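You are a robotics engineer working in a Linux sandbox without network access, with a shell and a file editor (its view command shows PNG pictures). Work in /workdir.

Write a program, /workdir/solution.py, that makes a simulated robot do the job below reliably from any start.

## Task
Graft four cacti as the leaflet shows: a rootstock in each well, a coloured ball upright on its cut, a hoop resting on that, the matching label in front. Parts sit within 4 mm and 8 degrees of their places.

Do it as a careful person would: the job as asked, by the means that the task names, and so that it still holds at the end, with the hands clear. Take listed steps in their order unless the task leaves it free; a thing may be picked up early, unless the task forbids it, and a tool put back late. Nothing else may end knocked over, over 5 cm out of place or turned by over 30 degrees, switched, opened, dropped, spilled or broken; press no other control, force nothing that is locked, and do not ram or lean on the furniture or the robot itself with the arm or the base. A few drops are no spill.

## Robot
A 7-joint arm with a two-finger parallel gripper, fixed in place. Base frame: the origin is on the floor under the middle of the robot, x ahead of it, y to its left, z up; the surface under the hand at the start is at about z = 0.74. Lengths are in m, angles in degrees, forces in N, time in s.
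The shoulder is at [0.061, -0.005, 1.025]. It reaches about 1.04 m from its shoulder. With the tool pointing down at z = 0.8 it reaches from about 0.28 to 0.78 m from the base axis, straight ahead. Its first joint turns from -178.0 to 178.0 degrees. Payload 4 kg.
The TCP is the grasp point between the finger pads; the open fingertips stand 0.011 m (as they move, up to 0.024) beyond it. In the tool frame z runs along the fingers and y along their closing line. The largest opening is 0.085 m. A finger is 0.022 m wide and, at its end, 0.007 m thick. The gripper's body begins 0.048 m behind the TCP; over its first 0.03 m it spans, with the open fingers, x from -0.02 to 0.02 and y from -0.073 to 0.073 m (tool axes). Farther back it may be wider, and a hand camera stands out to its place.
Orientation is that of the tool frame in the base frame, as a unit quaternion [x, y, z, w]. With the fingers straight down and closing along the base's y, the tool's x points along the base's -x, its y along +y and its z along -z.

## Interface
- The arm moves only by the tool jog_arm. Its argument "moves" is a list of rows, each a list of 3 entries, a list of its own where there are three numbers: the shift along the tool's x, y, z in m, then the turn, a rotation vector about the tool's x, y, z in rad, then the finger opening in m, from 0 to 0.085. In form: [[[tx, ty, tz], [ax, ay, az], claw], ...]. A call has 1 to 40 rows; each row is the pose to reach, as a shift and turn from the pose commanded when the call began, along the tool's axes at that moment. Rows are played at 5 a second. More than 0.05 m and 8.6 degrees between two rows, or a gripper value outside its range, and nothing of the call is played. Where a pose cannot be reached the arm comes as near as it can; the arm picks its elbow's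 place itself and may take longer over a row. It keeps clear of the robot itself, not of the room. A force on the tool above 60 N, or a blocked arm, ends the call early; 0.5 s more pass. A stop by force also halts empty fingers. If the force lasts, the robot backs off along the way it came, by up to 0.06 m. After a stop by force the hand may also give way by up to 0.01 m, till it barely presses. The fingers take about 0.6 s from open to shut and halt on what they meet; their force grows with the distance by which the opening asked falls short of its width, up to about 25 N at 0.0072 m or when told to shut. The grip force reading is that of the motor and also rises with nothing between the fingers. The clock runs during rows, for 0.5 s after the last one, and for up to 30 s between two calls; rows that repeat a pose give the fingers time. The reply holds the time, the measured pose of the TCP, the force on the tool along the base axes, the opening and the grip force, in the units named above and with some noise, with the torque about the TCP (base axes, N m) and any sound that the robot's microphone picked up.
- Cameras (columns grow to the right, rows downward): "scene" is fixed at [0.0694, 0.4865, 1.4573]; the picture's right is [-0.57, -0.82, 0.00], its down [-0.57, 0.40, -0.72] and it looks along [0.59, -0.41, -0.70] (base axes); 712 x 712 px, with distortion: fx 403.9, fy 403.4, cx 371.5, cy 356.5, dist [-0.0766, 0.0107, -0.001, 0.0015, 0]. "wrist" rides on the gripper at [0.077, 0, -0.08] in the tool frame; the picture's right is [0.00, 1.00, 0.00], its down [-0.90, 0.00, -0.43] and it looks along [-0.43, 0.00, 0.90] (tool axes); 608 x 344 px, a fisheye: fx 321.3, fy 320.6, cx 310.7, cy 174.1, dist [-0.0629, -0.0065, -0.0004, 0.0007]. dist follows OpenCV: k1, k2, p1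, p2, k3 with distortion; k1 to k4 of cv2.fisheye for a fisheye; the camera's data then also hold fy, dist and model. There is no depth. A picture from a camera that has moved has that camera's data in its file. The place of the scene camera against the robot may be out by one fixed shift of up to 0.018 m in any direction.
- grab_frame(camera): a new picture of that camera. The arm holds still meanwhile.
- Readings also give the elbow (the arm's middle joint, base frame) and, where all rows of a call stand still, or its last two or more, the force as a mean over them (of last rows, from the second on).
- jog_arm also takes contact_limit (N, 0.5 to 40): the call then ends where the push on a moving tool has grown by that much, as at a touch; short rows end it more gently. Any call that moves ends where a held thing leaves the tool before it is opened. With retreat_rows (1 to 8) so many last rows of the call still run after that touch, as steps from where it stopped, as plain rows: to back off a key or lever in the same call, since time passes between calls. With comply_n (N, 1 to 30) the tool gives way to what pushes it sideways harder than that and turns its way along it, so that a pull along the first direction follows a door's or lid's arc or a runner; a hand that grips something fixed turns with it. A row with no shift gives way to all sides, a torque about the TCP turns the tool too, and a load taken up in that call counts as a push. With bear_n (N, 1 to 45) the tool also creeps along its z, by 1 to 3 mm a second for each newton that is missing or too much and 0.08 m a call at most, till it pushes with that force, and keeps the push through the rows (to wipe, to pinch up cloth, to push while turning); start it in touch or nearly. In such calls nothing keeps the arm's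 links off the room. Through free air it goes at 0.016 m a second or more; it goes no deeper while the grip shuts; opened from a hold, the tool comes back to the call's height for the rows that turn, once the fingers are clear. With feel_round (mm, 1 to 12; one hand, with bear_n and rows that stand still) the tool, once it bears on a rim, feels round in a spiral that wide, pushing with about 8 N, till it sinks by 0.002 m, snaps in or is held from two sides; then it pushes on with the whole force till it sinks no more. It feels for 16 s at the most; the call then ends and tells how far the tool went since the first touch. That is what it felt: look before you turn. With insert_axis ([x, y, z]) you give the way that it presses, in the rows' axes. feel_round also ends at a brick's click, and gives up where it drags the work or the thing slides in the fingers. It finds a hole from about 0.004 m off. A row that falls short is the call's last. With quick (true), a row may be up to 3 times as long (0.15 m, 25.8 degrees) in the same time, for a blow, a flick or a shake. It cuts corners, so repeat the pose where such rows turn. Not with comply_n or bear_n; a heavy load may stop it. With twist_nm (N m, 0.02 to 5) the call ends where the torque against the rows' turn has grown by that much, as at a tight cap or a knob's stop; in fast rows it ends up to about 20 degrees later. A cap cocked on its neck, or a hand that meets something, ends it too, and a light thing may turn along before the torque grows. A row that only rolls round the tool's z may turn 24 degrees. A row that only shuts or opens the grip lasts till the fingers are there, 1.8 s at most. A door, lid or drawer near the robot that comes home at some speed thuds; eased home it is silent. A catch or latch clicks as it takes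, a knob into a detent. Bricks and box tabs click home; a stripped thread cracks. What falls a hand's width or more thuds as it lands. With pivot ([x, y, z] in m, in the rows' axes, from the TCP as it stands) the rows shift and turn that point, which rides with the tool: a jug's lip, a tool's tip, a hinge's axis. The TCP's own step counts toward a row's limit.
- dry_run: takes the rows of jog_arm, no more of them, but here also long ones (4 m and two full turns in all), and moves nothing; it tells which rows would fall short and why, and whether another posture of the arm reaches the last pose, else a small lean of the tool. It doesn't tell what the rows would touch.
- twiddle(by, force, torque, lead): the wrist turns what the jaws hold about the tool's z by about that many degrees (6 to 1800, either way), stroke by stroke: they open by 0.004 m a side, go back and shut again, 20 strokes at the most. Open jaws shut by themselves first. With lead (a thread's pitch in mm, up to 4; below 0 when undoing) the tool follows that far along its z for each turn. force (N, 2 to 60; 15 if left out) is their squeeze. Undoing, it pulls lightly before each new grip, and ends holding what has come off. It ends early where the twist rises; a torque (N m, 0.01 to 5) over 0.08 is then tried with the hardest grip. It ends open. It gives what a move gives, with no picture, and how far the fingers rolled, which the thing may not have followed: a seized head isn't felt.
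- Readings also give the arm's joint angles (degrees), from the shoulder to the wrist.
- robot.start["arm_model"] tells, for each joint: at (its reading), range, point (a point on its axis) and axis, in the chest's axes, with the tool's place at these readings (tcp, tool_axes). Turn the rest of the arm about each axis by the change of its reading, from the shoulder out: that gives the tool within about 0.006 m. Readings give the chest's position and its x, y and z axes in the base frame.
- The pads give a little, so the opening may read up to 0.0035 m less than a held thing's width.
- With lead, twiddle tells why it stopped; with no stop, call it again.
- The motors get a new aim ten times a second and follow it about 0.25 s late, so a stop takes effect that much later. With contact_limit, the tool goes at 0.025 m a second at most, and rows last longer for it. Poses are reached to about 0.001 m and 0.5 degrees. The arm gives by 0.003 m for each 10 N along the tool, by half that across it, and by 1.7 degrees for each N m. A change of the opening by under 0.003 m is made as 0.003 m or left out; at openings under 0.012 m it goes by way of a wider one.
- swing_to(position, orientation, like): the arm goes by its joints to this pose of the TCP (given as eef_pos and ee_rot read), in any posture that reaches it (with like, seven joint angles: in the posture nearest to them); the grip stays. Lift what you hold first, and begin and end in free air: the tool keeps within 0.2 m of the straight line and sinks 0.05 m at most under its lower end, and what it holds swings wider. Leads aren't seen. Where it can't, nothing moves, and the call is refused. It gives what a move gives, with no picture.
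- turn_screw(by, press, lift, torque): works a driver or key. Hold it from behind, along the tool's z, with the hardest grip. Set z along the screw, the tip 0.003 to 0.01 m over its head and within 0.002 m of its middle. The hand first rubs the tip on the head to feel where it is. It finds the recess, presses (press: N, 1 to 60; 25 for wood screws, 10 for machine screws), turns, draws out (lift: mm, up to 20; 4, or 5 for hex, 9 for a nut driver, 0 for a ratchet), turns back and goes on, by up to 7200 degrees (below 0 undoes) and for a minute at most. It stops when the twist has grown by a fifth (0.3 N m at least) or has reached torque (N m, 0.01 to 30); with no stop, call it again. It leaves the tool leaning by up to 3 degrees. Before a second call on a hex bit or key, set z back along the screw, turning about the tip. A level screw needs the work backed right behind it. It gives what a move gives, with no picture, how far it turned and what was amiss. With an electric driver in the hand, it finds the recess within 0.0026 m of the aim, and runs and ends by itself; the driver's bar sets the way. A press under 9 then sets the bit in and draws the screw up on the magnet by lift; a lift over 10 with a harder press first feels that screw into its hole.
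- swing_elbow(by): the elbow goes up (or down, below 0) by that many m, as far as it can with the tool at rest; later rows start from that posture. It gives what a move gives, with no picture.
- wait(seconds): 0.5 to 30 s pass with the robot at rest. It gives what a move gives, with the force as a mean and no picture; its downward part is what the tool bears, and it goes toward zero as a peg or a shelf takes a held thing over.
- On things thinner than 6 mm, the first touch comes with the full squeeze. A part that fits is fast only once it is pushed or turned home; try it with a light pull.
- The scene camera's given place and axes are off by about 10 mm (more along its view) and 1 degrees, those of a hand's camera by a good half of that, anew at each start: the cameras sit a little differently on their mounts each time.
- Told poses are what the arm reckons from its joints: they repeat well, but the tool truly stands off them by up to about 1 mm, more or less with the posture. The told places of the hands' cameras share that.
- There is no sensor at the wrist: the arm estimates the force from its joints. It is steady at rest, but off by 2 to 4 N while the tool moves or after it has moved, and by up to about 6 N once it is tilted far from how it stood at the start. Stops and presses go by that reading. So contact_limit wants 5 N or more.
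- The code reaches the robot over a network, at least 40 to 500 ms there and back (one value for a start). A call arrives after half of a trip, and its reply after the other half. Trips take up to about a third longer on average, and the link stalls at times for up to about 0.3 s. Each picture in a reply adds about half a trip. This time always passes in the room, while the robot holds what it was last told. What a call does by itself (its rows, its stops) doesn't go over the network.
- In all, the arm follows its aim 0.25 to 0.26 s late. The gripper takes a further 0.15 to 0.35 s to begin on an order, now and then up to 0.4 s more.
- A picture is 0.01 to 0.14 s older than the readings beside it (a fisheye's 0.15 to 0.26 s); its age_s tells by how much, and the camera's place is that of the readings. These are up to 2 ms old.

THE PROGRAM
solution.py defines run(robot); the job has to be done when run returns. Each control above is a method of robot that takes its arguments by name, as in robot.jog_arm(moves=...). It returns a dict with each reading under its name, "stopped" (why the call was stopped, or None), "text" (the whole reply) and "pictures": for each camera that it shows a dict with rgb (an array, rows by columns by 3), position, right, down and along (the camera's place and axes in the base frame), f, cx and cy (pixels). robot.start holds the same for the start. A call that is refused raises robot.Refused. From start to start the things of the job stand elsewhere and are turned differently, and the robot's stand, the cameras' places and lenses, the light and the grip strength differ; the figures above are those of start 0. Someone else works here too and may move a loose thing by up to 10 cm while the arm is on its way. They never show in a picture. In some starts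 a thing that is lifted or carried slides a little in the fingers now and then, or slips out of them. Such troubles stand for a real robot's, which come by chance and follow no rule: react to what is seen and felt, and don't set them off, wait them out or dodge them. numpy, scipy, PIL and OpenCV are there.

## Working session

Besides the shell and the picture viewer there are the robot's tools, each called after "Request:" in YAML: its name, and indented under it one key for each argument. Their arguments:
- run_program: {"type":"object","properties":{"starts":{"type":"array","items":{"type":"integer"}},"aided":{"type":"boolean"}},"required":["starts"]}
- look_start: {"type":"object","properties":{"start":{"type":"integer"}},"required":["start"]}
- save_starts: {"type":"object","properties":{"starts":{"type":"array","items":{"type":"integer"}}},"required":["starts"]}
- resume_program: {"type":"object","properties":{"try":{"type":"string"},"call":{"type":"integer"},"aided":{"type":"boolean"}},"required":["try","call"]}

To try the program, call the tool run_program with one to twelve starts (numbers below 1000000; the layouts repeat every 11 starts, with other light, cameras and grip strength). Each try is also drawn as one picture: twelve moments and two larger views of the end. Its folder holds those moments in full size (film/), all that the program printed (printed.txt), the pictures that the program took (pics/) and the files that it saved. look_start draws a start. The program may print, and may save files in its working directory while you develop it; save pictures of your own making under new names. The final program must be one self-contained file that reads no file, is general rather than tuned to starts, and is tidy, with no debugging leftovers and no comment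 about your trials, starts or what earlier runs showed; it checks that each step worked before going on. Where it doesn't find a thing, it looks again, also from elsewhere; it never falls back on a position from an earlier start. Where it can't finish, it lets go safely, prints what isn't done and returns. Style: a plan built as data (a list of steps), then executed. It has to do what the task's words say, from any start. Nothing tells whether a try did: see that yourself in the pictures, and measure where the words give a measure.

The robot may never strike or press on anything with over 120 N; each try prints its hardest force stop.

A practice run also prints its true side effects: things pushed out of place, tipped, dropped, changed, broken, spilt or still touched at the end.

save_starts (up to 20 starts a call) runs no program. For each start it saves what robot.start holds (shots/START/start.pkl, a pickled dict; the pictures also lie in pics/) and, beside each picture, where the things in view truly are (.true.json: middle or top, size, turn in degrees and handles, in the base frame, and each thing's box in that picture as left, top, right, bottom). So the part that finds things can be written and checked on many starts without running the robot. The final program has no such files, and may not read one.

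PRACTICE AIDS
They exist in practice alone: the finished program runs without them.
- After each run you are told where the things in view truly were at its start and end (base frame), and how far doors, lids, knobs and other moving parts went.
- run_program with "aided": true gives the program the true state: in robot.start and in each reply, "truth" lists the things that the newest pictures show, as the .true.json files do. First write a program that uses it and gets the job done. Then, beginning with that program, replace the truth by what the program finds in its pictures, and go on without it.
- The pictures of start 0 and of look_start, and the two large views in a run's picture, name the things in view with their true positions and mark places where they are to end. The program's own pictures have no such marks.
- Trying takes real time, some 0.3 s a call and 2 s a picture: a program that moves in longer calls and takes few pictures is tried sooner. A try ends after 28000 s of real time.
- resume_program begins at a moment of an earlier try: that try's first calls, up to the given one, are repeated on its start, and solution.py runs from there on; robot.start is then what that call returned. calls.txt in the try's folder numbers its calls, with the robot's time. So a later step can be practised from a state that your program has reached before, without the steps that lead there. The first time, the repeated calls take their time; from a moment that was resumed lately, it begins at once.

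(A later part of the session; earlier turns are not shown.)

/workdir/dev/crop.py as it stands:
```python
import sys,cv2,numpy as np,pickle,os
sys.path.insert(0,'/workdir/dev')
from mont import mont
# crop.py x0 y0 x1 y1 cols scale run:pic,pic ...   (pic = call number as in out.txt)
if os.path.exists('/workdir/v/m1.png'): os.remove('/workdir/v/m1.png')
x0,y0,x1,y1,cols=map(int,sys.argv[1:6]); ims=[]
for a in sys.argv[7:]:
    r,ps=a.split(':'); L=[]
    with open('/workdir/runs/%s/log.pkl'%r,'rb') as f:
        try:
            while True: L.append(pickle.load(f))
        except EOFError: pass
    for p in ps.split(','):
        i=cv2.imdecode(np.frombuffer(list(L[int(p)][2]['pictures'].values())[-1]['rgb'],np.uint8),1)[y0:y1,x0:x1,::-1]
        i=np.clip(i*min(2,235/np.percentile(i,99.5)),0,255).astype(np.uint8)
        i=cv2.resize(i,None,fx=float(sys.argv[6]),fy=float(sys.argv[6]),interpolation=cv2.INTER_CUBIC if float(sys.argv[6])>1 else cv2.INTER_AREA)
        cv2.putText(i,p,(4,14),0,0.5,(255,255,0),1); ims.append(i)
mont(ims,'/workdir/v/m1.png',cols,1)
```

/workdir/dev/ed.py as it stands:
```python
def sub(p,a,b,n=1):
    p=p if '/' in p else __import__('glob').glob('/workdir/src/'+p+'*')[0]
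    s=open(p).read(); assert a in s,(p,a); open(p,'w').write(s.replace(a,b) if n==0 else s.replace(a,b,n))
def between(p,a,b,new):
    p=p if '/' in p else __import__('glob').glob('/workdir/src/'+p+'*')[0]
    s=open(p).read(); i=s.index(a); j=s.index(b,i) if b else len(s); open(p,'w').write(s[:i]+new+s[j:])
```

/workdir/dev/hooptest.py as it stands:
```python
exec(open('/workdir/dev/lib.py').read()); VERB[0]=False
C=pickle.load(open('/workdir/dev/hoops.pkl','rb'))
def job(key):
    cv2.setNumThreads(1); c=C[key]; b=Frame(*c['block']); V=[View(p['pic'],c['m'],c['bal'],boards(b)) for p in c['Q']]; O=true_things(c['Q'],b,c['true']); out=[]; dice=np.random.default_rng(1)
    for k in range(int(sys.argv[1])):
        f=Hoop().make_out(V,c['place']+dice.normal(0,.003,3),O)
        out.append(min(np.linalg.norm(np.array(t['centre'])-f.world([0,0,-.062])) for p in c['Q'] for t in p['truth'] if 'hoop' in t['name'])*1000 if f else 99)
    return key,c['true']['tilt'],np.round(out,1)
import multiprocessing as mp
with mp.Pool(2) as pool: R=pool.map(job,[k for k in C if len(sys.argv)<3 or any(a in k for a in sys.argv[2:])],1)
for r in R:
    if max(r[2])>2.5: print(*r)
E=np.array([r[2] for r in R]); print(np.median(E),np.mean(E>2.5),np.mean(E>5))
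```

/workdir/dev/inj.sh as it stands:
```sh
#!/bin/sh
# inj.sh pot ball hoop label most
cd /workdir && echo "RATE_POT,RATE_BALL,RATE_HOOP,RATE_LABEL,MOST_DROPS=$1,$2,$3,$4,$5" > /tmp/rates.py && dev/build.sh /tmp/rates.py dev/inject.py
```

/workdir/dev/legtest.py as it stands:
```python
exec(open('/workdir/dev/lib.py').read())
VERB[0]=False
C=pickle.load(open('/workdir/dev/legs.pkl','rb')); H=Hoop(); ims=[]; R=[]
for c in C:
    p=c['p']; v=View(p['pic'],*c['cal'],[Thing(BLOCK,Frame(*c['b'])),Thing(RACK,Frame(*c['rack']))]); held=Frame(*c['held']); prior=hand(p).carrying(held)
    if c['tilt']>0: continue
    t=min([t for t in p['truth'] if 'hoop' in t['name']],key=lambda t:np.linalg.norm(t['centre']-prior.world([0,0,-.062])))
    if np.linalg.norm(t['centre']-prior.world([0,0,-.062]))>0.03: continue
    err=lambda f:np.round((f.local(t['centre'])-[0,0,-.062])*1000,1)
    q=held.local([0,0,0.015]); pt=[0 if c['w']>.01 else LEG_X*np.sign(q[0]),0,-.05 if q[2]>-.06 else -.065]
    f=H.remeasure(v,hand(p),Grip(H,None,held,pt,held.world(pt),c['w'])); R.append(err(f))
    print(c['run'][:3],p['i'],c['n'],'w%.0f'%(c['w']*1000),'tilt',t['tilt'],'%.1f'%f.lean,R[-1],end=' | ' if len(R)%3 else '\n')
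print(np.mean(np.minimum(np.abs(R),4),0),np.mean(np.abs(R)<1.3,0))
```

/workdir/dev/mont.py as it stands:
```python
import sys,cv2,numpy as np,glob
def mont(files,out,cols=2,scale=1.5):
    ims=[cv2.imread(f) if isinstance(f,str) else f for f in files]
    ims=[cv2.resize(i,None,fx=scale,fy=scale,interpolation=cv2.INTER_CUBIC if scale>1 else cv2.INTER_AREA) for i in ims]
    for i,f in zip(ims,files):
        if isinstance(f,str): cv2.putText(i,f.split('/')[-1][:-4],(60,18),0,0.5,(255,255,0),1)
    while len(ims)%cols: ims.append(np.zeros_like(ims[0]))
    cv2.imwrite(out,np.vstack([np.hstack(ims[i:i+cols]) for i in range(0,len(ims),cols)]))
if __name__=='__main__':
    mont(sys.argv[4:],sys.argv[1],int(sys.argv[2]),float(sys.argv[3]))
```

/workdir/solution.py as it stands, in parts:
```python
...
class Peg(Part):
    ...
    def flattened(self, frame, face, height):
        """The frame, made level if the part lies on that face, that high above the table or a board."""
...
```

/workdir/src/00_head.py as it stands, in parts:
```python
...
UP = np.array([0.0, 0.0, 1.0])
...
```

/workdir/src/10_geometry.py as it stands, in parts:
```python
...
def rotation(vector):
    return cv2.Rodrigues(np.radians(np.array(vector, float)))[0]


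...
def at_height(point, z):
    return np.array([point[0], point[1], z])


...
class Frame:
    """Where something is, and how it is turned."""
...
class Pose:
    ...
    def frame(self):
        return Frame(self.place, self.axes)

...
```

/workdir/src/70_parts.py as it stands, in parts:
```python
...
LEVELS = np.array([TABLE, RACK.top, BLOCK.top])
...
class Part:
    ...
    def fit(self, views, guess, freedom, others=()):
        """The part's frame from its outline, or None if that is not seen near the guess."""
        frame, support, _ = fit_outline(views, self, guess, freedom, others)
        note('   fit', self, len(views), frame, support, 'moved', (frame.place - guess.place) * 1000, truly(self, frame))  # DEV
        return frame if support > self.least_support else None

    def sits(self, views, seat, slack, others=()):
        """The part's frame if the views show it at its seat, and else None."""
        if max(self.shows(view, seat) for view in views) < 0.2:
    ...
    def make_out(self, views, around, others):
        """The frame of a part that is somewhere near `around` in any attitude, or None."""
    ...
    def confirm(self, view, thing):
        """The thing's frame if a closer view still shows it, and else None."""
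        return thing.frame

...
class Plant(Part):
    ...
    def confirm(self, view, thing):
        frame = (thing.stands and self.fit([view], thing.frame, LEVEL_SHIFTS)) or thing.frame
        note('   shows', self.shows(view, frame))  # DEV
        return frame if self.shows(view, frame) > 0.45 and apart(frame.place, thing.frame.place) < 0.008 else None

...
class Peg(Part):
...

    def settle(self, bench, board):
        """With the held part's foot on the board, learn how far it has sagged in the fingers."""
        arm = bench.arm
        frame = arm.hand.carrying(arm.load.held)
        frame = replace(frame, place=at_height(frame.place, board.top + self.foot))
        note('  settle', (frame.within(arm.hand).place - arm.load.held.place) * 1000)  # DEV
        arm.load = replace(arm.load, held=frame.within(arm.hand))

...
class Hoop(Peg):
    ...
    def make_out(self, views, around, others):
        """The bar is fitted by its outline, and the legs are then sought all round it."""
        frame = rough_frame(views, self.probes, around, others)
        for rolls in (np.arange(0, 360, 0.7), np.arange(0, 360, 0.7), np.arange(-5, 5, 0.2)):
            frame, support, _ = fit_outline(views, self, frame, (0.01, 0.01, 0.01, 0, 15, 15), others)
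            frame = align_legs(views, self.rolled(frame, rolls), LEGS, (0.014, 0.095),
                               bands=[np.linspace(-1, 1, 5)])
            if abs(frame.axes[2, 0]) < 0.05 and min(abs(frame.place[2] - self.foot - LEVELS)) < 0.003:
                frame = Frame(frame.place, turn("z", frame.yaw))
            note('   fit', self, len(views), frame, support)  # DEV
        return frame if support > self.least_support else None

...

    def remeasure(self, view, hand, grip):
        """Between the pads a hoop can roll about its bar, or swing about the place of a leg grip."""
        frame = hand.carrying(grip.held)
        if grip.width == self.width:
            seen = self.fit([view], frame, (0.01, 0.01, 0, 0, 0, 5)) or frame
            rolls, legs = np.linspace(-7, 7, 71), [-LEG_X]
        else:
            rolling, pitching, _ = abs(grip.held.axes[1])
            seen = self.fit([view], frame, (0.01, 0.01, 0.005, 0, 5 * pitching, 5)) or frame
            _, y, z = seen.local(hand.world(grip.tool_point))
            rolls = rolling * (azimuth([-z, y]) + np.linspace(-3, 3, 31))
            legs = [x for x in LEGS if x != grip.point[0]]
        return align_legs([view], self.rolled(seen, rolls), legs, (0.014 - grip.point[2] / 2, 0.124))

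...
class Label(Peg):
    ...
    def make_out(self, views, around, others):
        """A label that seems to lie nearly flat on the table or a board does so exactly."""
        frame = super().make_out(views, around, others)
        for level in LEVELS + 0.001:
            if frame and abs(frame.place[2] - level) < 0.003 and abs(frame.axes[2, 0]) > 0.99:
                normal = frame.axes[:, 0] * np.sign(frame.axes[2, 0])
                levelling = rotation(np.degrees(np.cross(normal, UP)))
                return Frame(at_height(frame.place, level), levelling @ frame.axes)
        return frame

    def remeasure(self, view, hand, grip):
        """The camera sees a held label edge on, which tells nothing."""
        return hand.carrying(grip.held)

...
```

View /workdir/v/m1.png

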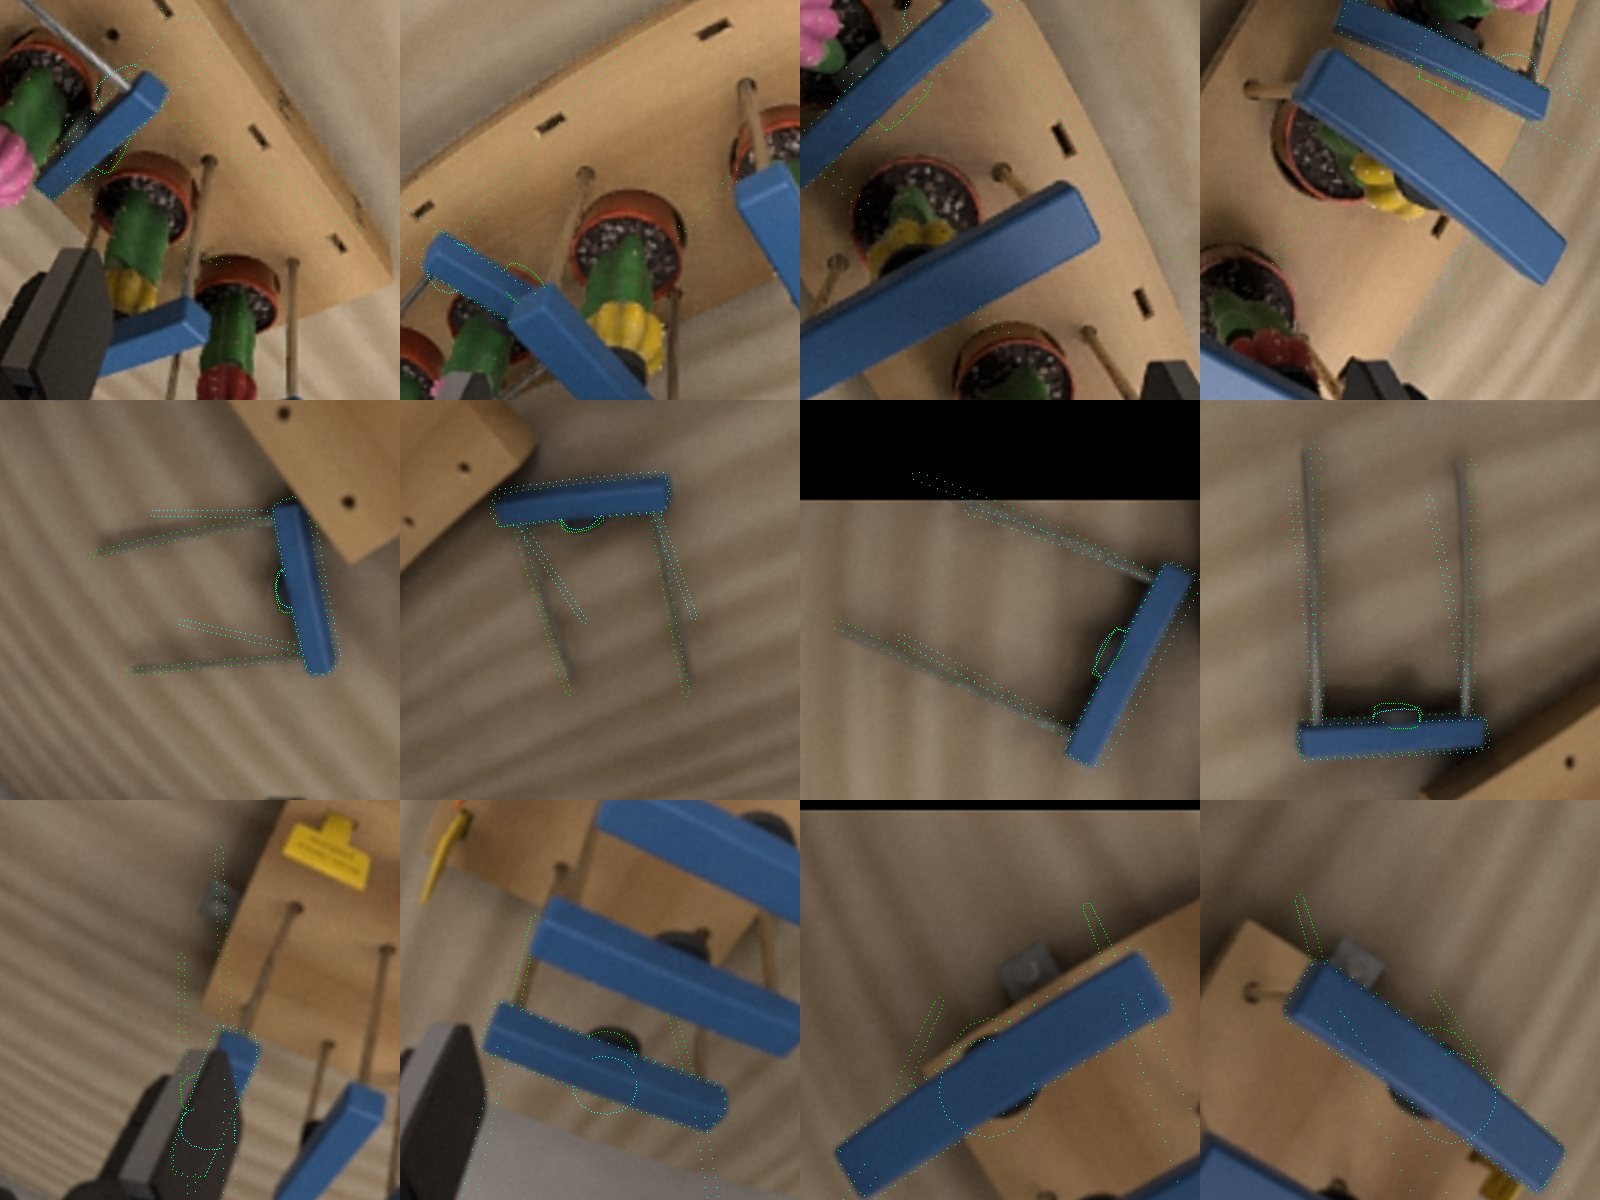

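```bash
cd /workdir && export OMP_NUM_THREADS=1; python3 - <<'E'
exec(open('dev/ed.py').read())
between('70','        """A label that seems to lie','\n    def remeasure(self, view, hand, grip):\n        """The camera','''        frame = super().make_out(views, around, others)
        return frame and self.flattened(frame, [1, 0, 0], 0.001, 8)
''')
sub('70','''    def settle(self, bench, board):
        """With''','''    def flattened(self, frame, face, height, within):
        """The frame, made level if the part all but lies on that face, that high above the ground."""
        normal = frame.axes @ face
        slope = np.degrees(np.cross(normal, UP)) * np.sign(normal[2])
        for level in LEVELS + height:
            if abs(frame.place[2] - level) < 0.003 and np.linalg.norm(slope) < within:
                return Frame(at_height(frame.place, level), rotation(slope) @ frame.axes)
        return frame

    def settle(self, bench, board):
        """With''')
sub('70',"return frame if support > self.least_support else None\n\n    def confirm(self, view, thing):\n        \"\"\"The open","return self.flattened(frame, [0, 1, 0], 0.011, 4.5) if support > self.least_support else None\n\n    def confirm(self, view, thing):\n        \"\"\"The open")
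sub('70',"for rolls in (np.arange(0, 360, 0.7), np.arange(0, 360, 0.7), np.arange(-5, 5, 0.2)):","all_round = np.arange(0, 360, 0.7)\n        for rolls in ([0], [0], [0], all_round, all_round, np.arange(-5, 5, 0.2)):")
sub('70',"np.linspace(-3, 3, 31))","np.linspace(-4, 4, 41))")
E
python3 dev/hooptest.py 2; python3 dev/seats.py 4 021 023 024 017 016
```

```text
021_start103@390 90 [3.5 3.6]
021_start103@457 90 [4.2 4.5]
021_start103@521 90 [2.4 2.7]
022_start103@538 2 [99 99]
022_start103@557 2 [4.4 4.4]
022_start108@805 2 [3.7 3.8]
023_start111@233 9 [4.7 4.6]
0.7 0.08024691358024691 0.012345679012345678multiprocessing.pool.RemoteTraceback: 
"""
Traceback (most recent call last):
  File "/workdir/dev/seats.py", line 19, in stats
    f,sup=fit_outline(V,s.part,seat,SEATED,[Thing(o.part,o.part.seat(BLOCK,b,o.well)) for o in PLAN[PLAN.index(s)+1:] if there(P[k:k+2],o.part,o.part.seat(BLOCK,b,o.well))]) if sh>0.1 or t else (seat,0)
    ^^^^^
ValueError: too many values to unpack (expected 2)
"""

The above exception was the direct cause of the following exception:

Traceback (most recent call last):
  File "/workdir/dev/seats.py", line 39, in <module>
    with mp.Pool(2) as pool: rows=sum(pool.starmap(stats,[(r,int(sys.argv[1])) for r in runs]),[])
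                                      ~~~~~~~~~~~~^^^^^^^^^^^^^^^^^^^^^^^^^^^^^^^^^^^^^^^^^^^^
ValueError: too many values to unpack (expected 2)
```

```bash
cd /workdir && export OMP_NUM_THREADS=1; sed -i 's/f,sup=fit_outline/f,sup,*_=fit_outline/' dev/seats.py; python3 dev/seats.py 4 021 023 024 017 016 | cut -c1-230; dev/inj.sh 0 0 .6 0 3
```

```text
('B', 'ball', False) 147 shows max 1.00 sup max 1.00 ('024_start113', 967, 'B', 'pink ball', 2)
('B', 'ball', True) 281 shows 0.67/0.92 sup 0.75/0.94 d min [-4.  -2.9 -2.4] max [2.3 2.5 1.5] ('021_start103', 750, 'B', 'pink ball', 2) ('016_start122', 399, 'B', 'pink ball', 2)
('B', 'hoop', False) 279 shows max 1.00 sup max 0.84 ('024_start113', 967, 'B', 'hoop', 0)
('B', 'hoop', True) 149 shows 0.95/1.00 sup 0.75/0.85 d min [-1.4 -2.  -1.2] max [1.5 1.3 0.6] ('016_start122', 399, 'B', 'hoop', 1) ('023_start109', 568, 'B', 'hoop', 2)
('B', 'label', False) 366 shows max 0.00 sup max 0.00 ('016_start110', 541, 'B', 'red label', 0)
('B', 'label', True) 62 shows 0.87/1.00 sup 0.74/0.85 d min [-2.5 -1.6 -1.9] max [2.1 0.8 1.5] ('023_start109', 678, 'B', 'red label', 0) ('021_start101', 516, 'B', 'orange label', 3)
('B', 'rootstock', False) 45 shows max 1.00 sup max 0.73 ('024_start113', 967, 'B', 'rootstock', 3)
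('B', 'rootstock', True) 383 shows 0.87/1.00 sup 0.46/0.69 d min [-2.9 -2.4 -2.5] max [2.  1.6 2.2] ('021_start104', 727, 'B', 'rootstock', 2) ('023_start109', 310, 'B', 'rootstock', 2)
('R', 'hoop', False) 152 shows max 0.97 sup max 0.96 ('024_start113', 317, 'R', 'hoop', 3)
('R', 'hoop', True) 132 shows 0.57/0.93 sup 0.68/0.95 d min [-1.4 -5.7 -1.8] max [1.9 5.6 0.7] ('021_start104', 555, 'R', 'hoop', 1) ('017_start100', 19, 'R', 'hoop', 0)
('R', 'label', False) 905 shows max 1.00 sup max 0.89 ('024_start113', 317, 'R', 'red label', 1)
('R', 'label', True) 231 shows 0.82/1.00 sup 0.61/0.86 d min [-2.9 -2.9 -0.5] max [2.8 0.6 1.4] ('021_start103', 408, 'R', 'red label', 1) ('024_start113', 662, 'R', 'orange label', 2)
```

Request:
run_program:
  starts: [113,117,118,120]
  aided: true

```text
start 113: the program ran to its end; ended at 1771 s after 793 calls; force stops 0; side effects: none; picture: runs/025_start113/film.png
truly, at the start (base frame, m): potted rootstock middle [0.659, 0.135, 0.785], turned 145.0 degrees; red cactus ball middle [0.509, 0.131, 0.753], turned -168.0 degrees; grafting hoop middle [0.539, -0.38, 0.812], turned -10.0 degrees; red plant label middle [0.442, -0.411, 0.782], turned -100.0 degrees; potted rootstock middle [0.656, 0.247, 0.785], turned -100.0 degrees; yellow cactus ball middle [0.585, 0.113, 0.753], turned -108.0 degrees; grafting hoop middle [0.53, -0.429, 0.812], turned -10.0 degrees; yellow plant label middle [0.424, -0.51, 0.782], turned -100.0 degrees; potted rootstock middle [0.788, 0.091, 0.785], turned -134.0 degrees; pink cactus ball middle [0.594, 0.328, 0.753], turned 55.0 degrees; grafting hoop middle [0.521, -0.479, 0.812], turned -10.0 degrees; pink plant label middle [0.451, -0.362, 0.782], turned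 -100.0 degrees; potted rootstock middle [0.85, 0.169, 0.785], turned -97.0 degrees; orange cactus ball middle [0.443, 0.119, 0.753], turned -70.0 degrees; grafting hoop middle [0.512, -0.528, 0.812], turned -10.0 degrees; orange plant label middle [0.433, -0.461, 0.782], turned -100.0 degrees
truly, at the end (base frame, m): potted rootstock middle [0.559, -0.238, 0.795], turned 104.0 degrees; red cactus ball middle [0.602, -0.003, 0.853], turned -178.0 degrees; grafting hoop middle [0.601, -0.003, 0.818], turned -10.0 degrees; red plant label middle [0.537, 0.009, 0.788], turned -101.0 degrees; potted rootstock middle [0.588, -0.081, 0.795], turned -126.0 degrees; yellow cactus ball middle [0.588, -0.082, 0.853], turned -133.0 degrees; grafting hoop middle [0.573, -0.161, 0.818], turned -10.0 degrees; yellow plant label middle [0.522, -0.07, 0.788], turned -100.0 degrees; potted rootstock middle [0.574, -0.16, 0.795], turned -130.0 degrees; pink cactus ball middle [0.572, -0.161, 0.853], turned 14.0 degrees; grafting hoop middle [0.559, -0.239, 0.818], turned -10.0 degrees; pink plant label middle [0.508, -0.149, 0.788], turned -100.0 degrees; potted rootstock middle [0.602, -0.002, 0.795], turned -63.0 degrees; orange cactus ball middle [0.559, -0.239, 0.853], turned -10.0 degrees; grafting hoop middle [0.588, -0.082, 0.818], turned -10.0 degrees; orange plant label middle [0.494, -0.227, 0.788], turned -100.0 degrees
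Trouble with the orange ball at well 4: it slipped out of the fingers.
Trouble with the hoop at well 1: it slipped out of the fingers.
Trouble with the hoop at well 2: it slipped out of the fingers.
Trouble with the hoop at well 2: it slipped out of the fingers.
Trouble with the hoop at well 2: it slipped out of the fingers.
Trouble with the hoop at well 2: it slipped out of the fingers.
All four cacti are grafted.

start 117: the program ran to its end; ended at 2561 s after 1221 calls; force stops 0; side effects: none; picture: runs/025_start117/film.png
truly, at the start (base frame, m): potted rootstock middle [0.624, 0.231, 0.785], turned -112.0 degrees; red cactus ball middle [0.514, 0.337, 0.753], turned -78.0 degrees; grafting hoop middle [0.654, -0.265, 0.812], turned 4.0 degrees; red plant label middle [0.568, -0.32, 0.782], turned -86.0 degrees; potted rootstock middle [0.627, 0.379, 0.785], turned -38.0 degrees; yellow cactus ball middle [0.429, 0.139, 0.753], turned -104.0 degrees; grafting hoop middle [0.658, -0.315, 0.812], turned 4.0 degrees; yellow plant label middle [0.575, -0.42, 0.782], turned -86.0 degrees; potted rootstock middle [0.752, 0.274, 0.785], turned -69.0 degrees; pink cactus ball middle [0.467, 0.445, 0.753], turned -123.0 degrees; grafting hoop middle [0.661, -0.365, 0.812], turned 4.0 degrees; pink plant label middle [0.564, -0.27, 0.782], turned -86.0 degrees; potted rootstock middle [0.754, 0.378, 0.785], turned -106.0 degrees; orange cactus ball middle [0.423, 0.24, 0.753], turned -123.0 degrees; grafting hoop middle [0.665, -0.415, 0.812], turned 4.0 degrees; orange plant label middle [0.571, -0.37, 0.782], turned -86.0 degrees
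truly, at the end (base frame, m): potted rootstock middle [0.633, -0.043, 0.795], turned 92.0 degrees; red cactus ball middle [0.621, 0.115, 0.853], turned -104.0 degrees; grafting hoop middle [0.62, 0.115, 0.818], turned -175.0 degrees; red plant label middle [0.553, 0.11, 0.788], turned -86.0 degrees; potted rootstock middle [0.627, 0.036, 0.795], turned -68.0 degrees; yellow cactus ball middle [0.627, 0.035, 0.853], turned -114.0 degrees; grafting hoop middle [0.626, 0.035, 0.818], turned 5.0 degrees; yellow plant label middle [0.56, 0.03, 0.788], turned -86.0 degrees; potted rootstock middle [0.64, -0.124, 0.795], turned -58.0 degrees; pink cactus ball middle [0.632, -0.045, 0.853], turned -177.0 degrees; grafting hoop middle [0.632, -0.045, 0.818], turned 4.0 degrees; pink plant label middle [0.566, -0.05, 0.788], turned -85.0 degrees; potted rootstock middle [0.621, 0.117, 0.795], turned 64.0 degrees; orange cactus ball middle [0.638, -0.124, 0.853], turned -115.0 degrees; grafting hoop middle [0.638, -0.125, 0.818], turned 5.0 degrees; orange plant label middle [0.573, -0.13, 0.788], turned -85.0 degrees
Trouble with the rootstock at well 4: it slipped out of the fingers.
Trouble with the hoop at well 1: it slipped out of the fingers.
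Trouble with the hoop at well 1: it slipped out of the fingers.
Trouble with the hoop at well 1: it slipped out of the fingers.
Trouble with the hoop at well 1: it slipped out of the fingers.
Trouble with the hoop at well 1: it does not find its holes.
Trouble with the hoop at well 1: it does not find its holes.
All four cacti are grafted.

start 118: the program ran to its end; ended at 1907 s after 897 calls; force stops 0; side effects: none; picture: runs/025_start118/film.png
truly, at the start (base frame, m): potted rootstock middle [0.621, 0.067, 0.785], turned -118.0 degrees; red cactus ball middle [0.484, 0.23, 0.753], turned -127.0 degrees; grafting hoop middle [0.533, -0.427, 0.812], turned -9.0 degrees; red plant label middle [0.436, -0.46, 0.782], turned -99.0 degrees; potted rootstock middle [0.651, 0.166, 0.785], turned -90.0 degrees; yellow cactus ball middle [0.444, 0.077, 0.753], turned 107.0 degrees; grafting hoop middle [0.525, -0.476, 0.812], turned -9.0 degrees; yellow plant label middle [0.421, -0.559, 0.782], turned -99.0 degrees; potted rootstock middle [0.703, -0.007, 0.785], turned -95.0 degrees; pink cactus ball middle [0.579, 0.256, 0.753], turned -122.0 degrees; grafting hoop middle [0.517, -0.526, 0.812], turned -9.0 degrees; pink plant label middle [0.444, -0.411, 0.782], turned -99.0 degrees; potted rootstock middle [0.741, 0.176, 0.785], turned 143.0 degrees; orange cactus ball middle [0.543, 0.1, 0.753], turned -96.0 degrees; grafting hoop middle [0.509, -0.575, 0.812], turned -9.0 degrees; orange plant label middle [0.428, -0.51, 0.782], turned -99.0 degrees
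truly, at the end (base frame, m): potted rootstock middle [0.563, -0.206, 0.795], turned -156.0 degrees; red cactus ball middle [0.588, -0.049, 0.853], turned -166.0 degrees; grafting hoop middle [0.589, -0.049, 0.818], turned -9.0 degrees; red plant label middle [0.522, -0.039, 0.788], turned -99.0 degrees; potted rootstock middle [0.576, -0.128, 0.795], turned -129.0 degrees; yellow cactus ball middle [0.575, -0.128, 0.853], turned 83.0 degrees; grafting hoop middle [0.563, -0.207, 0.818], turned -9.0 degrees; yellow plant label middle [0.51, -0.117, 0.788], turned -99.0 degrees; potted rootstock middle [0.55, -0.286, 0.795], turned -167.0 degrees; pink cactus ball middle [0.563, -0.207, 0.853], turned -175.0 degrees; grafting hoop middle [0.55, -0.285, 0.818], turned -9.0 degrees; pink plant label middle [0.498, -0.196, 0.788], turned -99.0 degrees; potted rootstock middle [0.588, -0.048, 0.795], turned 134.0 degrees; orange cactus ball middle [0.551, -0.285, 0.853], turned -134.0 degrees; grafting hoop middle [0.576, -0.128, 0.818], turned -9.0 degrees; orange plant label middle [0.485, -0.276, 0.788], turned -99.0 degrees
Trouble with the rootstock at well 4: it is no longer there.
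Trouble with the hoop at well 2: it slipped out of the fingers.
Trouble with the hoop at well 2: it slipped out of the fingers.
Trouble with the hoop at well 2: it slipped out of the fingers.
Trouble with the hoop at well 2: it slipped out of the fingers.
Trouble with the hoop at well 2: it slipped out of the fingers.
Trouble with the hoop at well 3: it slipped out of the fingers.
Trouble with the hoop at well 3: it slipped out of the fingers.
Trouble with the hoop at well 3: it slipped out of the fingers.
All four cacti are grafted.

start 120: the program ran to its end; ended at 1273 s after 564 calls; force stops 0; side effects: none; picture: runs/025_start120/film.png
truly, at the start (base frame, m): potted rootstock middle [0.615, 0.065, 0.785], turned -97.0 degrees; red cactus ball middle [0.426, 0.084, 0.753], turned -90.0 degrees; grafting hoop middle [0.567, -0.428, 0.812], turned -4.0 degrees; red plant label middle [0.473, -0.469, 0.782], turned -94.0 degrees; potted rootstock middle [0.624, 0.209, 0.785], turned -123.0 degrees; yellow cactus ball middle [0.484, 0.059, 0.753], turned -127.0 degrees; grafting hoop middle [0.563, -0.478, 0.812], turned -4.0 degrees; potted rootstock middle [0.719, 0.008, 0.785], turned 79.0 degrees; pink cactus ball middle [0.638, 0.3, 0.753], turned 145.0 degrees; grafting hoop middle [0.559, -0.527, 0.812], turned -4.0 degrees; pink plant label middle [0.477, -0.419, 0.782], turned -94.0 degrees; potted rootstock middle [0.704, 0.138, 0.785], turned -86.0 degrees; orange cactus ball middle [0.623, 0.128, 0.753], turned -125.0 degrees; grafting hoop middle [0.555, -0.577, 0.812], turned -4.0 degrees; orange plant label middle [0.47, -0.519, 0.782], turned -94.0 degrees
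truly, at the end (base frame, m): potted rootstock middle [0.578, -0.205, 0.795], turned -122.0 degrees; red cactus ball middle [0.59, -0.046, 0.853], turned -109.0 degrees; grafting hoop middle [0.59, -0.046, 0.818], turned -4.0 degrees; red plant label middle [0.524, -0.042, 0.788], turned -94.0 degrees; potted rootstock middle [0.59, -0.046, 0.795], turned -143.0 degrees; yellow cactus ball middle [0.584, -0.127, 0.853], turned -146.0 degrees; grafting hoop middle [0.584, -0.126, 0.818], turned -4.0 degrees; yellow plant label middle [0.517, -0.121, 0.788], turned -94.0 degrees; potted rootstock middle [0.572, -0.284, 0.795], turned 46.0 degrees; pink cactus ball middle [0.578, -0.206, 0.853], turned 96.0 degrees; grafting hoop middle [0.579, -0.206, 0.818], turned -4.0 degrees; pink plant label middle [0.513, -0.201, 0.788], turned -94.0 degrees; potted rootstock middle [0.584, -0.125, 0.795], turned -120.0 degrees; orange cactus ball middle [0.572, -0.285, 0.853], turned -159.0 degrees; grafting hoop middle [0.572, -0.285, 0.818], turned -4.0 degrees; orange plant label middle [0.507, -0.281, 0.788], turned -94.0 degrees
Trouble with the rootstock at well 3: it is no longer there.
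Trouble with the hoop at well 1: it slipped out of the fingers.
Trouble with the hoop at well 1: it slipped out of the fingers.
Trouble with the hoop at well 1: it slipped out of the fingers.
All four cacti are grafted.
```

```bash
cd /workdir && export OMP_NUM_THREADS=1; python3 dev/sum.py 025; python3 dev/judge.py 025; grep -E "relocate hoop|TROUBLE|DROP" runs/025_start118/out.txt | cut -c1-170; grep -E -A12 "relocate hoop.*store" runs/025_start117/out.txt | grep -E "reloc|board|missed|settle|pic" | cut -c1-170 | head -70
```

```text
025_start113 | b4@182 LEFT | b4@222 ex:ball l90/89 e1 | b4@268 ex:ball l89/89 e1 | b4@313 ex:ball l2/0 e1 | h1@338 DROP | h1@362 miss30 | h2@390 DROP | h2@419 ex:hoop l180/None e999 | h2@456 ex:hoop l87/90 e2 | h2@479 DROP | h2@509 ex:hoop l114/113 e2 | h2@548 ex:hoop l90/90 e1 | h2@551 LEFT | h2@581 ex:hoop l90/90 e1 | h2@605 LEFT | h4@648 miss34 | 
025_start117 | r4@37 LEFT | r4@65 ex:rootstock l84/84 e2 | r4@102 ex:rootstock l1/0 e2 | h1@277 DROP | h1@309 ex:hoop l90/90 e3 | h1@312 LEFT | h1@345 ex:hoop l70/71 e2 | h1@394 ex:ball l84/89 e3 | b4@443 ex:ball l89/89 e2 | b4@493 ex:ball l1/0 e2 | h1@517 DROP | h1@548 ex:hoop l85/85 e2 | h1@550 DROP | h1@579 ex:hoop l90/90 e1 | h1@616 ex:hoop l90/90 e2 | h1@624 miss27 | h1@631 miss25 | h1@635 miss26 | h1@639 miss26 | h1@643 miss26 | h1@647 miss26 | h1@651 miss26 | h1@655 miss26 | h1@659 miss26 | h1@663 miss25 | h1@667 miss26 | h1@671 miss25 | h1@675 miss25 | h1@679 miss26 | h1@683 miss25 | ...
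025_start118 | r4@26 it is no longer there | r4@52 ex:rootstock l1/0 e1 | h2@248 DROP | h2@290 ex:hoop l90/90 e1 | h2@292 DROP | h2@323 ex:hoop l90/90 e0 | h2@325 LEFT | h2@354 ex:hoop l90/90 e1 | h2@389 ex:hoop l88/90 e2 | h2@413 DROP | h2@438 ex:hoop l90/90 e1 | h2@479 ex:hoop l90/90 e0 | h2@502 LEFT | h2@527 ex:hoop none | h3@571 LEFT | h3@600 ex:hoop l90/90 e1 | h3@622 ex:hoop l179/180 e3 | h3@624 LEFT | h3@653 ex:hoop l80/80 e1 | h3@677 LEFT | h3@708 ex:hoop l90/90 e1 | l2@828 miss23 | 
025_start120 | r3@48 it is no longer there | r3@76 ex:rootstock l1/0 e1 | h1@227 DROP | h1@262 ex:hoop l90/90 e1 | h1@265 DROP | h1@296 ex:hoop l180/180 e3 | h1@298 DROP | h1@326 ex:hoop l180/180 e3 | h1@360 ex:hoop l90/90 e1 | 
025_start113 | OK  | root 1.7mm 0° | actus 1.1mm 0° | hoop 1.1mm 0° | plant 1.0mm 0°
025_start117 | OK  | root 2.5mm 0° | actus 1.9mm 0° | hoop 1.9mm 0° | plant 1.4mm 4°
025_start118 | OK  | root 1.0mm 0° | actus 1.0mm 0° | hoop 1.7mm 1° | plant 0.8mm 4°
025_start120 | OK  | root 2.1mm 0° | actus 2.5mm 0° | hoop 2.1mm 0° | plant 2.2mm 2°
  TROUBLE it is no longer there
  relocate hoop F(0.5322 -0.4247 0.8740 y-8.8 l0.0) P(0.5060 -0.4206 0.8809 h-8.8 t10.0) 0.016 berths P(0.5612 -0.0447 0.8869 h-8.8 t10.0) (0,)
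  relocate hoop F(0.5246 -0.4741 0.8740 y-8.8 l0.0) P(0.4984 -0.4700 0.8809 h-8.8 t10.0) 0.016 berths P(0.5489 -0.1237 0.8869 h-8.8 t10.0) (1,)
  !! DROP hoop 32 F(0.5363 -0.1623 0.9389 y171.2 l170.0)
  TROUBLE it slipped out of the fingers
  relocate hoop F(0.2461 -0.1222 0.7510 y-6.5 l90.0) P(0.2386 -0.1878 0.7567 h83.5 t10.0) 0.08 lying_berths P(0.3802 -0.1421 0.7567 h75.1 t10.0) ()
  !! DROP hoop 1 F(0.2399 -0.1880 0.7914 y-96.5 l170.0)
  TROUBLE it slipped out of the fingers
  relocate hoop F(0.2473 -0.1282 0.7510 y-9.6 l90.0) P(0.2363 -0.1933 0.7567 h80.4 t10.0) 0.08 lying_berths P(0.3802 -0.1421 0.7567 h75.1 t10.0) ()
  TROUBLE it slipped out of the fingers
  relocate hoop F(0.2475 -0.1345 0.7510 y-10.1 l90.0) P(0.2360 -0.1995 0.7567 h79.9 t10.0) 0.08 lying_berths P(0.3802 -0.1421 0.7567 h75.1 t10.0) ()
  relocate hoop F(0.3980 -0.0780 0.7512 y-15.7 l87.8) P(0.3846 -0.1249 0.7588 h254.2 t40.0) 0.08 store_berths P(0.5265 -0.4647 0.8255 h77.3 t-47.8) (1,)
  relocate hoop F(0.5244 -0.4740 0.8740 y-8.6 l0.0) P(0.4982 -0.4700 0.8809 h-8.6 t10.0) 0.016 berths P(0.5489 -0.1237 0.8869 h-8.8 t10.0) (1,)
  !! DROP hoop 12 F(0.3763 -0.3349 0.9389 y171.4 l170.0)
  TROUBLE it slipped out of the fingers
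  relocate hoop F(0.3303 -0.2156 0.7510 y-121.9 l90.0) P(0.3846 -0.2494 0.7567 h328.1 t10.0) 0.08 lying_berths P(0.3494 -0.3374 0.7567 h231.2 t10.0) ()
  relocate hoop F(0.3908 -0.2884 0.7510 y140.6 l90.0) P(0.3505 -0.3374 0.7590 h230.6 t35.0) 0.08 store_berths P(0.5256 -0.4660 0.8106 h81.4 t-55.0) (1,)
  relocate hoop F(0.5244 -0.4740 0.8740 y-8.6 l0.0) P(0.4982 -0.4700 0.8809 h-8.6 t10.0) 0.016 berths P(0.5489 -0.1237 0.8869 h-8.8 t10.0) (1,)
  TROUBLE it slipped out of the fingers
  relocate hoop F(0.5169 -0.5234 0.8740 y-8.6 l0.0) P(0.4907 -0.5194 0.8809 h-8.6 t10.0) 0.016 berths P(0.5367 -0.2028 0.8869 h-8.8 t10.0) (2,)
  TROUBLE it slipped out of the fingers
  relocate hoop F(0.5131 -0.4646 0.7810 y159.6 l90.0) P(0.5362 -0.4026 0.7933 h69.6 t25.0) 0.08 lying_berths P(0.3481 -0.3391 0.7633 h231.2 t25.0) ()
  TROUBLE it slipped out of the fingers
  relocate hoop F(0.5096 -0.4592 0.7836 y-12.2 l80.1) P(0.5203 -0.4100 0.7873 h77.7 t25.0) 0.08 store_berths P(0.5265 -0.4614 0.8250 h81.1 t-55.1) (1,)
  relocate hoop F(0.2113 -0.0573 0.7462 y174.2 l179.1) P(0.2546 -0.0544 0.8237 h47.0 t-55.0) 0.004 lying_berths P(0.4066 -0.1606 0.8060 h75.1 t34.2) ()
  TROUBLE it slipped out of the fingers
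  relocate hoop F(0.2984 -0.0309 0.7510 y-175.9 l90.0) P(0.3334 0.0122 0.7672 h94.1 t45.0) 0.004 store_berths P(0.5721 -0.4137 0.8335 h81.4 t-45.0) (0,)
  relocate hoop F(0.5321 -0.4241 0.8740 y-8.6 l0.0) P(0.5059 -0.4201 0.8809 h-8.6 t10.0) 0.016 berths P(0.5367 -0.2028 0.8869 h-8.8 t10.0) (2,)
  relocate hoop F(0.5246 -0.4735 0.8740 y-8.6 l0.0) P(0.4984 -0.4695 0.8809 h-8.6 t10.0) 0.016 berths P(0.5245 -0.2818 0.8869 h-8.8 t10.0) (3,)
  relocate hoop F(0.5097 -0.5726 0.8740 y-8.6 l0.0) P(0.4835 -0.5686 0.8809 h-8.6 t10.0) 0.016 berths P(0.5489 -0.1237 0.8869 h-8.8 t10.0) (1,)
  relocate hoop F(0.4538 0.1538 0.7510 y-9.6 l90.0) P(0.4071 0.1054 0.7672 h260.4 t45.0) 0.004 store_berths P(0.6900 -0.2438 0.8185 h94.8 t-45.0) (0,)
  [pic 312]
  [pic 322]
  [pic 324]
  relocate hoop F(0.5951 -0.1583 0.7926 y-99.3 l69.7) P(0.5537 -0.1103 0.8025 h166.7 t-5.0) 0.004 store_berths P(0.6936 -0.2405 0.8294 h83.4 t-74.7) (0,)
  [pic 347]
  [pic 353]
  board [0. 0. 0.] F(0.6555 -0.2648 0.9249 y-175.7 l1.7) TRUE-est [-2.1 -1.  -2. ] yaw -175.0 tilt 2
  [pic 362]
  [pic 364]
  relocate hoop F(0.3323 -0.1239 0.7524 y-42.0 l85.4) P(0.3332 -0.1799 0.7680 h228.3 t40.0) 0.004 store_berths P(0.6131 -0.2506 0.8342 h99.2 t-45.4) (0,)
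  [pic 550]
  [pic 560]
  [pic 562]
  relocate hoop F(0.4765 -0.1619 0.7510 y-19.5 l90.0) P(0.4222 -0.2015 0.7672 h250.5 t45.0) 0.004 store_berths P(0.6900 -0.2438 0.8185 h94.8 t-45.0) (0,)
  [pic 618]
  [pic 624]
  board [0. 0. 0.] F(0.6544 -0.2619 0.9262 y-178.2 l3.8) TRUE-est [-1.2 -4.2 -1.3] yaw 1.0 tilt 0
  !! missed [-0.33   0.173 26.672] [0.4, -0.1, 1.8]
  [pic 631]
  board [0. 0. 0.] F(0.6516 -0.2621 0.9241 y-175.5 l0.4) TRUE-est [-0.6 -5.4  0.9] yaw 4.0 tilt 5
  !! missed [ 0.495  0.211 24.702] [0.1, 0.0, 1.8]
  [pic 635]
  relocate hoop F(0.4820 -0.1611 0.7510 y159.2 l90.0) P(0.4267 -0.1996 0.7672 h249.2 t45.0) 0.004 store_berths P(0.6900 -0.2438 0.8185 h94.8 t-45.0) (0,)
  [pic 791]
  [pic 797]
  board [0. 0. 0.] F(0.6541 -0.2628 0.9267 y9.1 l6.6) TRUE-est [-2.   6.9 -1.1] yaw -171.0 tilt 0
  !! missed [ 0.058  0.259 25.817] [-0.5, -0.1, 3.3]
  settle [-0.273 -0.004  0.344]
  [pic 804]
  board [0. 0. 0.] F(0.6512 -0.2653 0.9251 y6.7 l0.9) TRUE-est [-1.1  7.8 -0.1] yaw -174.0 tilt 7
  !! missed [-0.111 -0.043 25.942] [-0.2, -1.1, 3.8]
```

```bash
cd /workdir && export OMP_NUM_THREADS=1; for s in 113 117 118; do grep -B2 "left the tool" runs/025_start$s/moves.txt | sed -E 's/\[[^]]*\] (\[[^]]*\] [0-9.]+ [0-9.]+)/\1/' | cut -c1-150; done; python3 dev/crop.py 150 0 608 344 2 2 025_start117:624,631,797,804
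```

```text
181 jog_arm 381.6 [0.4422, 0.119, 0.7656] [0.2, -0.9, -1.3] 0.0299 17.1  
183 jog_arm 383.2 [0.4417, 0.1191, 0.7782] [0.9, -0.4, -2.0] 0.0299 16.9  
184 jog_arm 389.6 [0.506, -0.2294, 0.8796] [0.5, -0.7, -1.9] 0.0252 0.0  stopped in row 30: the held thing left the tool; the command
--
554 jog_arm 1222.1 [0.3905, -0.0891, 0.7591] [-0.9, -2.2, -2.3] 0.0811 35.5  
555 jog_arm 1227.1 [0.3906, -0.0895, 0.9078] [-1.4, -0.8, -2.1] 0.0811 36.1  
556 jog_arm 1231.7 [0.386, -0.3009, 0.9065] [-1.3, -0.7, -1.9] 0.066 0.0  stopped in row 20: the held thing left the tool; the command
--
607 jog_arm 1347.7 [0.5034, -0.4223, 0.8798] [-1.0, 0.3, 0.1] 0.0343 0.0  
608 jog_arm 1350.1 [0.5034, -0.4222, 0.8811] [-1.3, 0.2, 0.7] 0.0161 35.9  
609 jog_arm 1351.9 [0.5031, -0.4221, 0.929] [-1.3, -0.4, -1.3] 0.0029 0.1  stopped in row 6: the held thing left the tool; the commande
36 jog_arm 80.2 [0.6253, 0.2305, 0.7905] [-0.1, 1.1, 3.2] 0.0496 30.1  
38 jog_arm 82.4 [0.6249, 0.2308, 0.8481] [-0.7, 0.4, 0.1] 0.0496 29.7  
39 jog_arm 84.0 [0.6293, 0.1205, 0.8479] [0.5, 2.2, 1.3] 0.0444 0.0  stopped in row 6: the held thing left the tool; the commande
--
315 jog_arm 683.2 [0.4071, 0.1055, 0.7672] [-0.1, 2.2, 2.0] 0.0048 41.8  
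316 jog_arm 688.7 [0.4067, 0.1052, 0.9155] [0.4, 1.2, 0.1] 0.0048 42.0  
317 jog_arm 691.9 [0.475, -0.0759, 0.9144] [0.6, 0.0, 1.4] 0.0 35.6 thud stopped in row 14: the held thing left the tool; the command
327 jog_arm 645.9 [0.2377, -0.193, 0.7566] [0.2, 2.0, 2.0] 0.0853 0.0  
328 jog_arm 647.9 [0.2378, -0.193, 0.7567] [-0.1, 2.4, 2.4] 0.0807 28.6  
329 jog_arm 649.4 [0.2369, -0.1928, 0.7961] [2.3, 0.3, -0.2] 0.0664 0.1  stopped in row 5: the held thing left the tool; the commande
--
505 jog_arm 1052.1 [0.4979, -0.4707, 0.8809] [1.1, 2.8, 0.1] 0.0159 28.8  
506 jog_arm 1054.3 [0.4985, -0.4707, 0.9396] [0.7, 0.7, 0.7] 0.0159 29.3  
507 jog_arm 1060.6 [0.4146, -0.1431, 0.9388] [-0.2, -0.1, 0.5] 0.0016 0.0  stopped in row 29: the held thing left the tool; the command
--
574 jog_arm 1175.4 [0.4905, -0.5201, 0.8809] [-0.2, 0.2, 2.9] 0.0159 29.2  
575 jog_arm 1177.7 [0.4912, -0.5196, 0.9384] [0.5, -0.2, 0.6] 0.0159 28.6  
576 jog_arm 1180.9 [0.4479, -0.346, 0.9389] [1.5, -0.7, 2.2] 0.0016 0.0  stopped in row 14: the held thing left the tool; the command
--
626 jog_arm 1274.9 [0.538, -0.4028, 0.7924] [-1.0, 0.4, 2.4] 0.0853 0.1  
627 jog_arm 1276.9 [0.538, -0.4028, 0.7926] [-0.7, 0.4, 2.6] 0.0807 28.5  
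628 jog_arm 1277.9 [0.5376, -0.4028, 0.8085] [-0.4, 0.9, 2.1] 0.0664 0.0  stopped in row 2: the held thing left the tool; the commande
--
680 jog_arm 1397.4 [0.2549, -0.0545, 0.8235] [1.7, -0.5, 1.8] 0.0049 25.9  
681 jog_arm 1399.5 [0.2549, -0.054, 0.8759] [2.7, 0.8, -1.9] 0.0049 25.1  
682 jog_arm 1402.3 [0.3562, -0.1253, 0.8761] [0.9, 0.5, 3.1] 0.0 23.5 thud stopped in row 11: the held thing left the tool; the command
```

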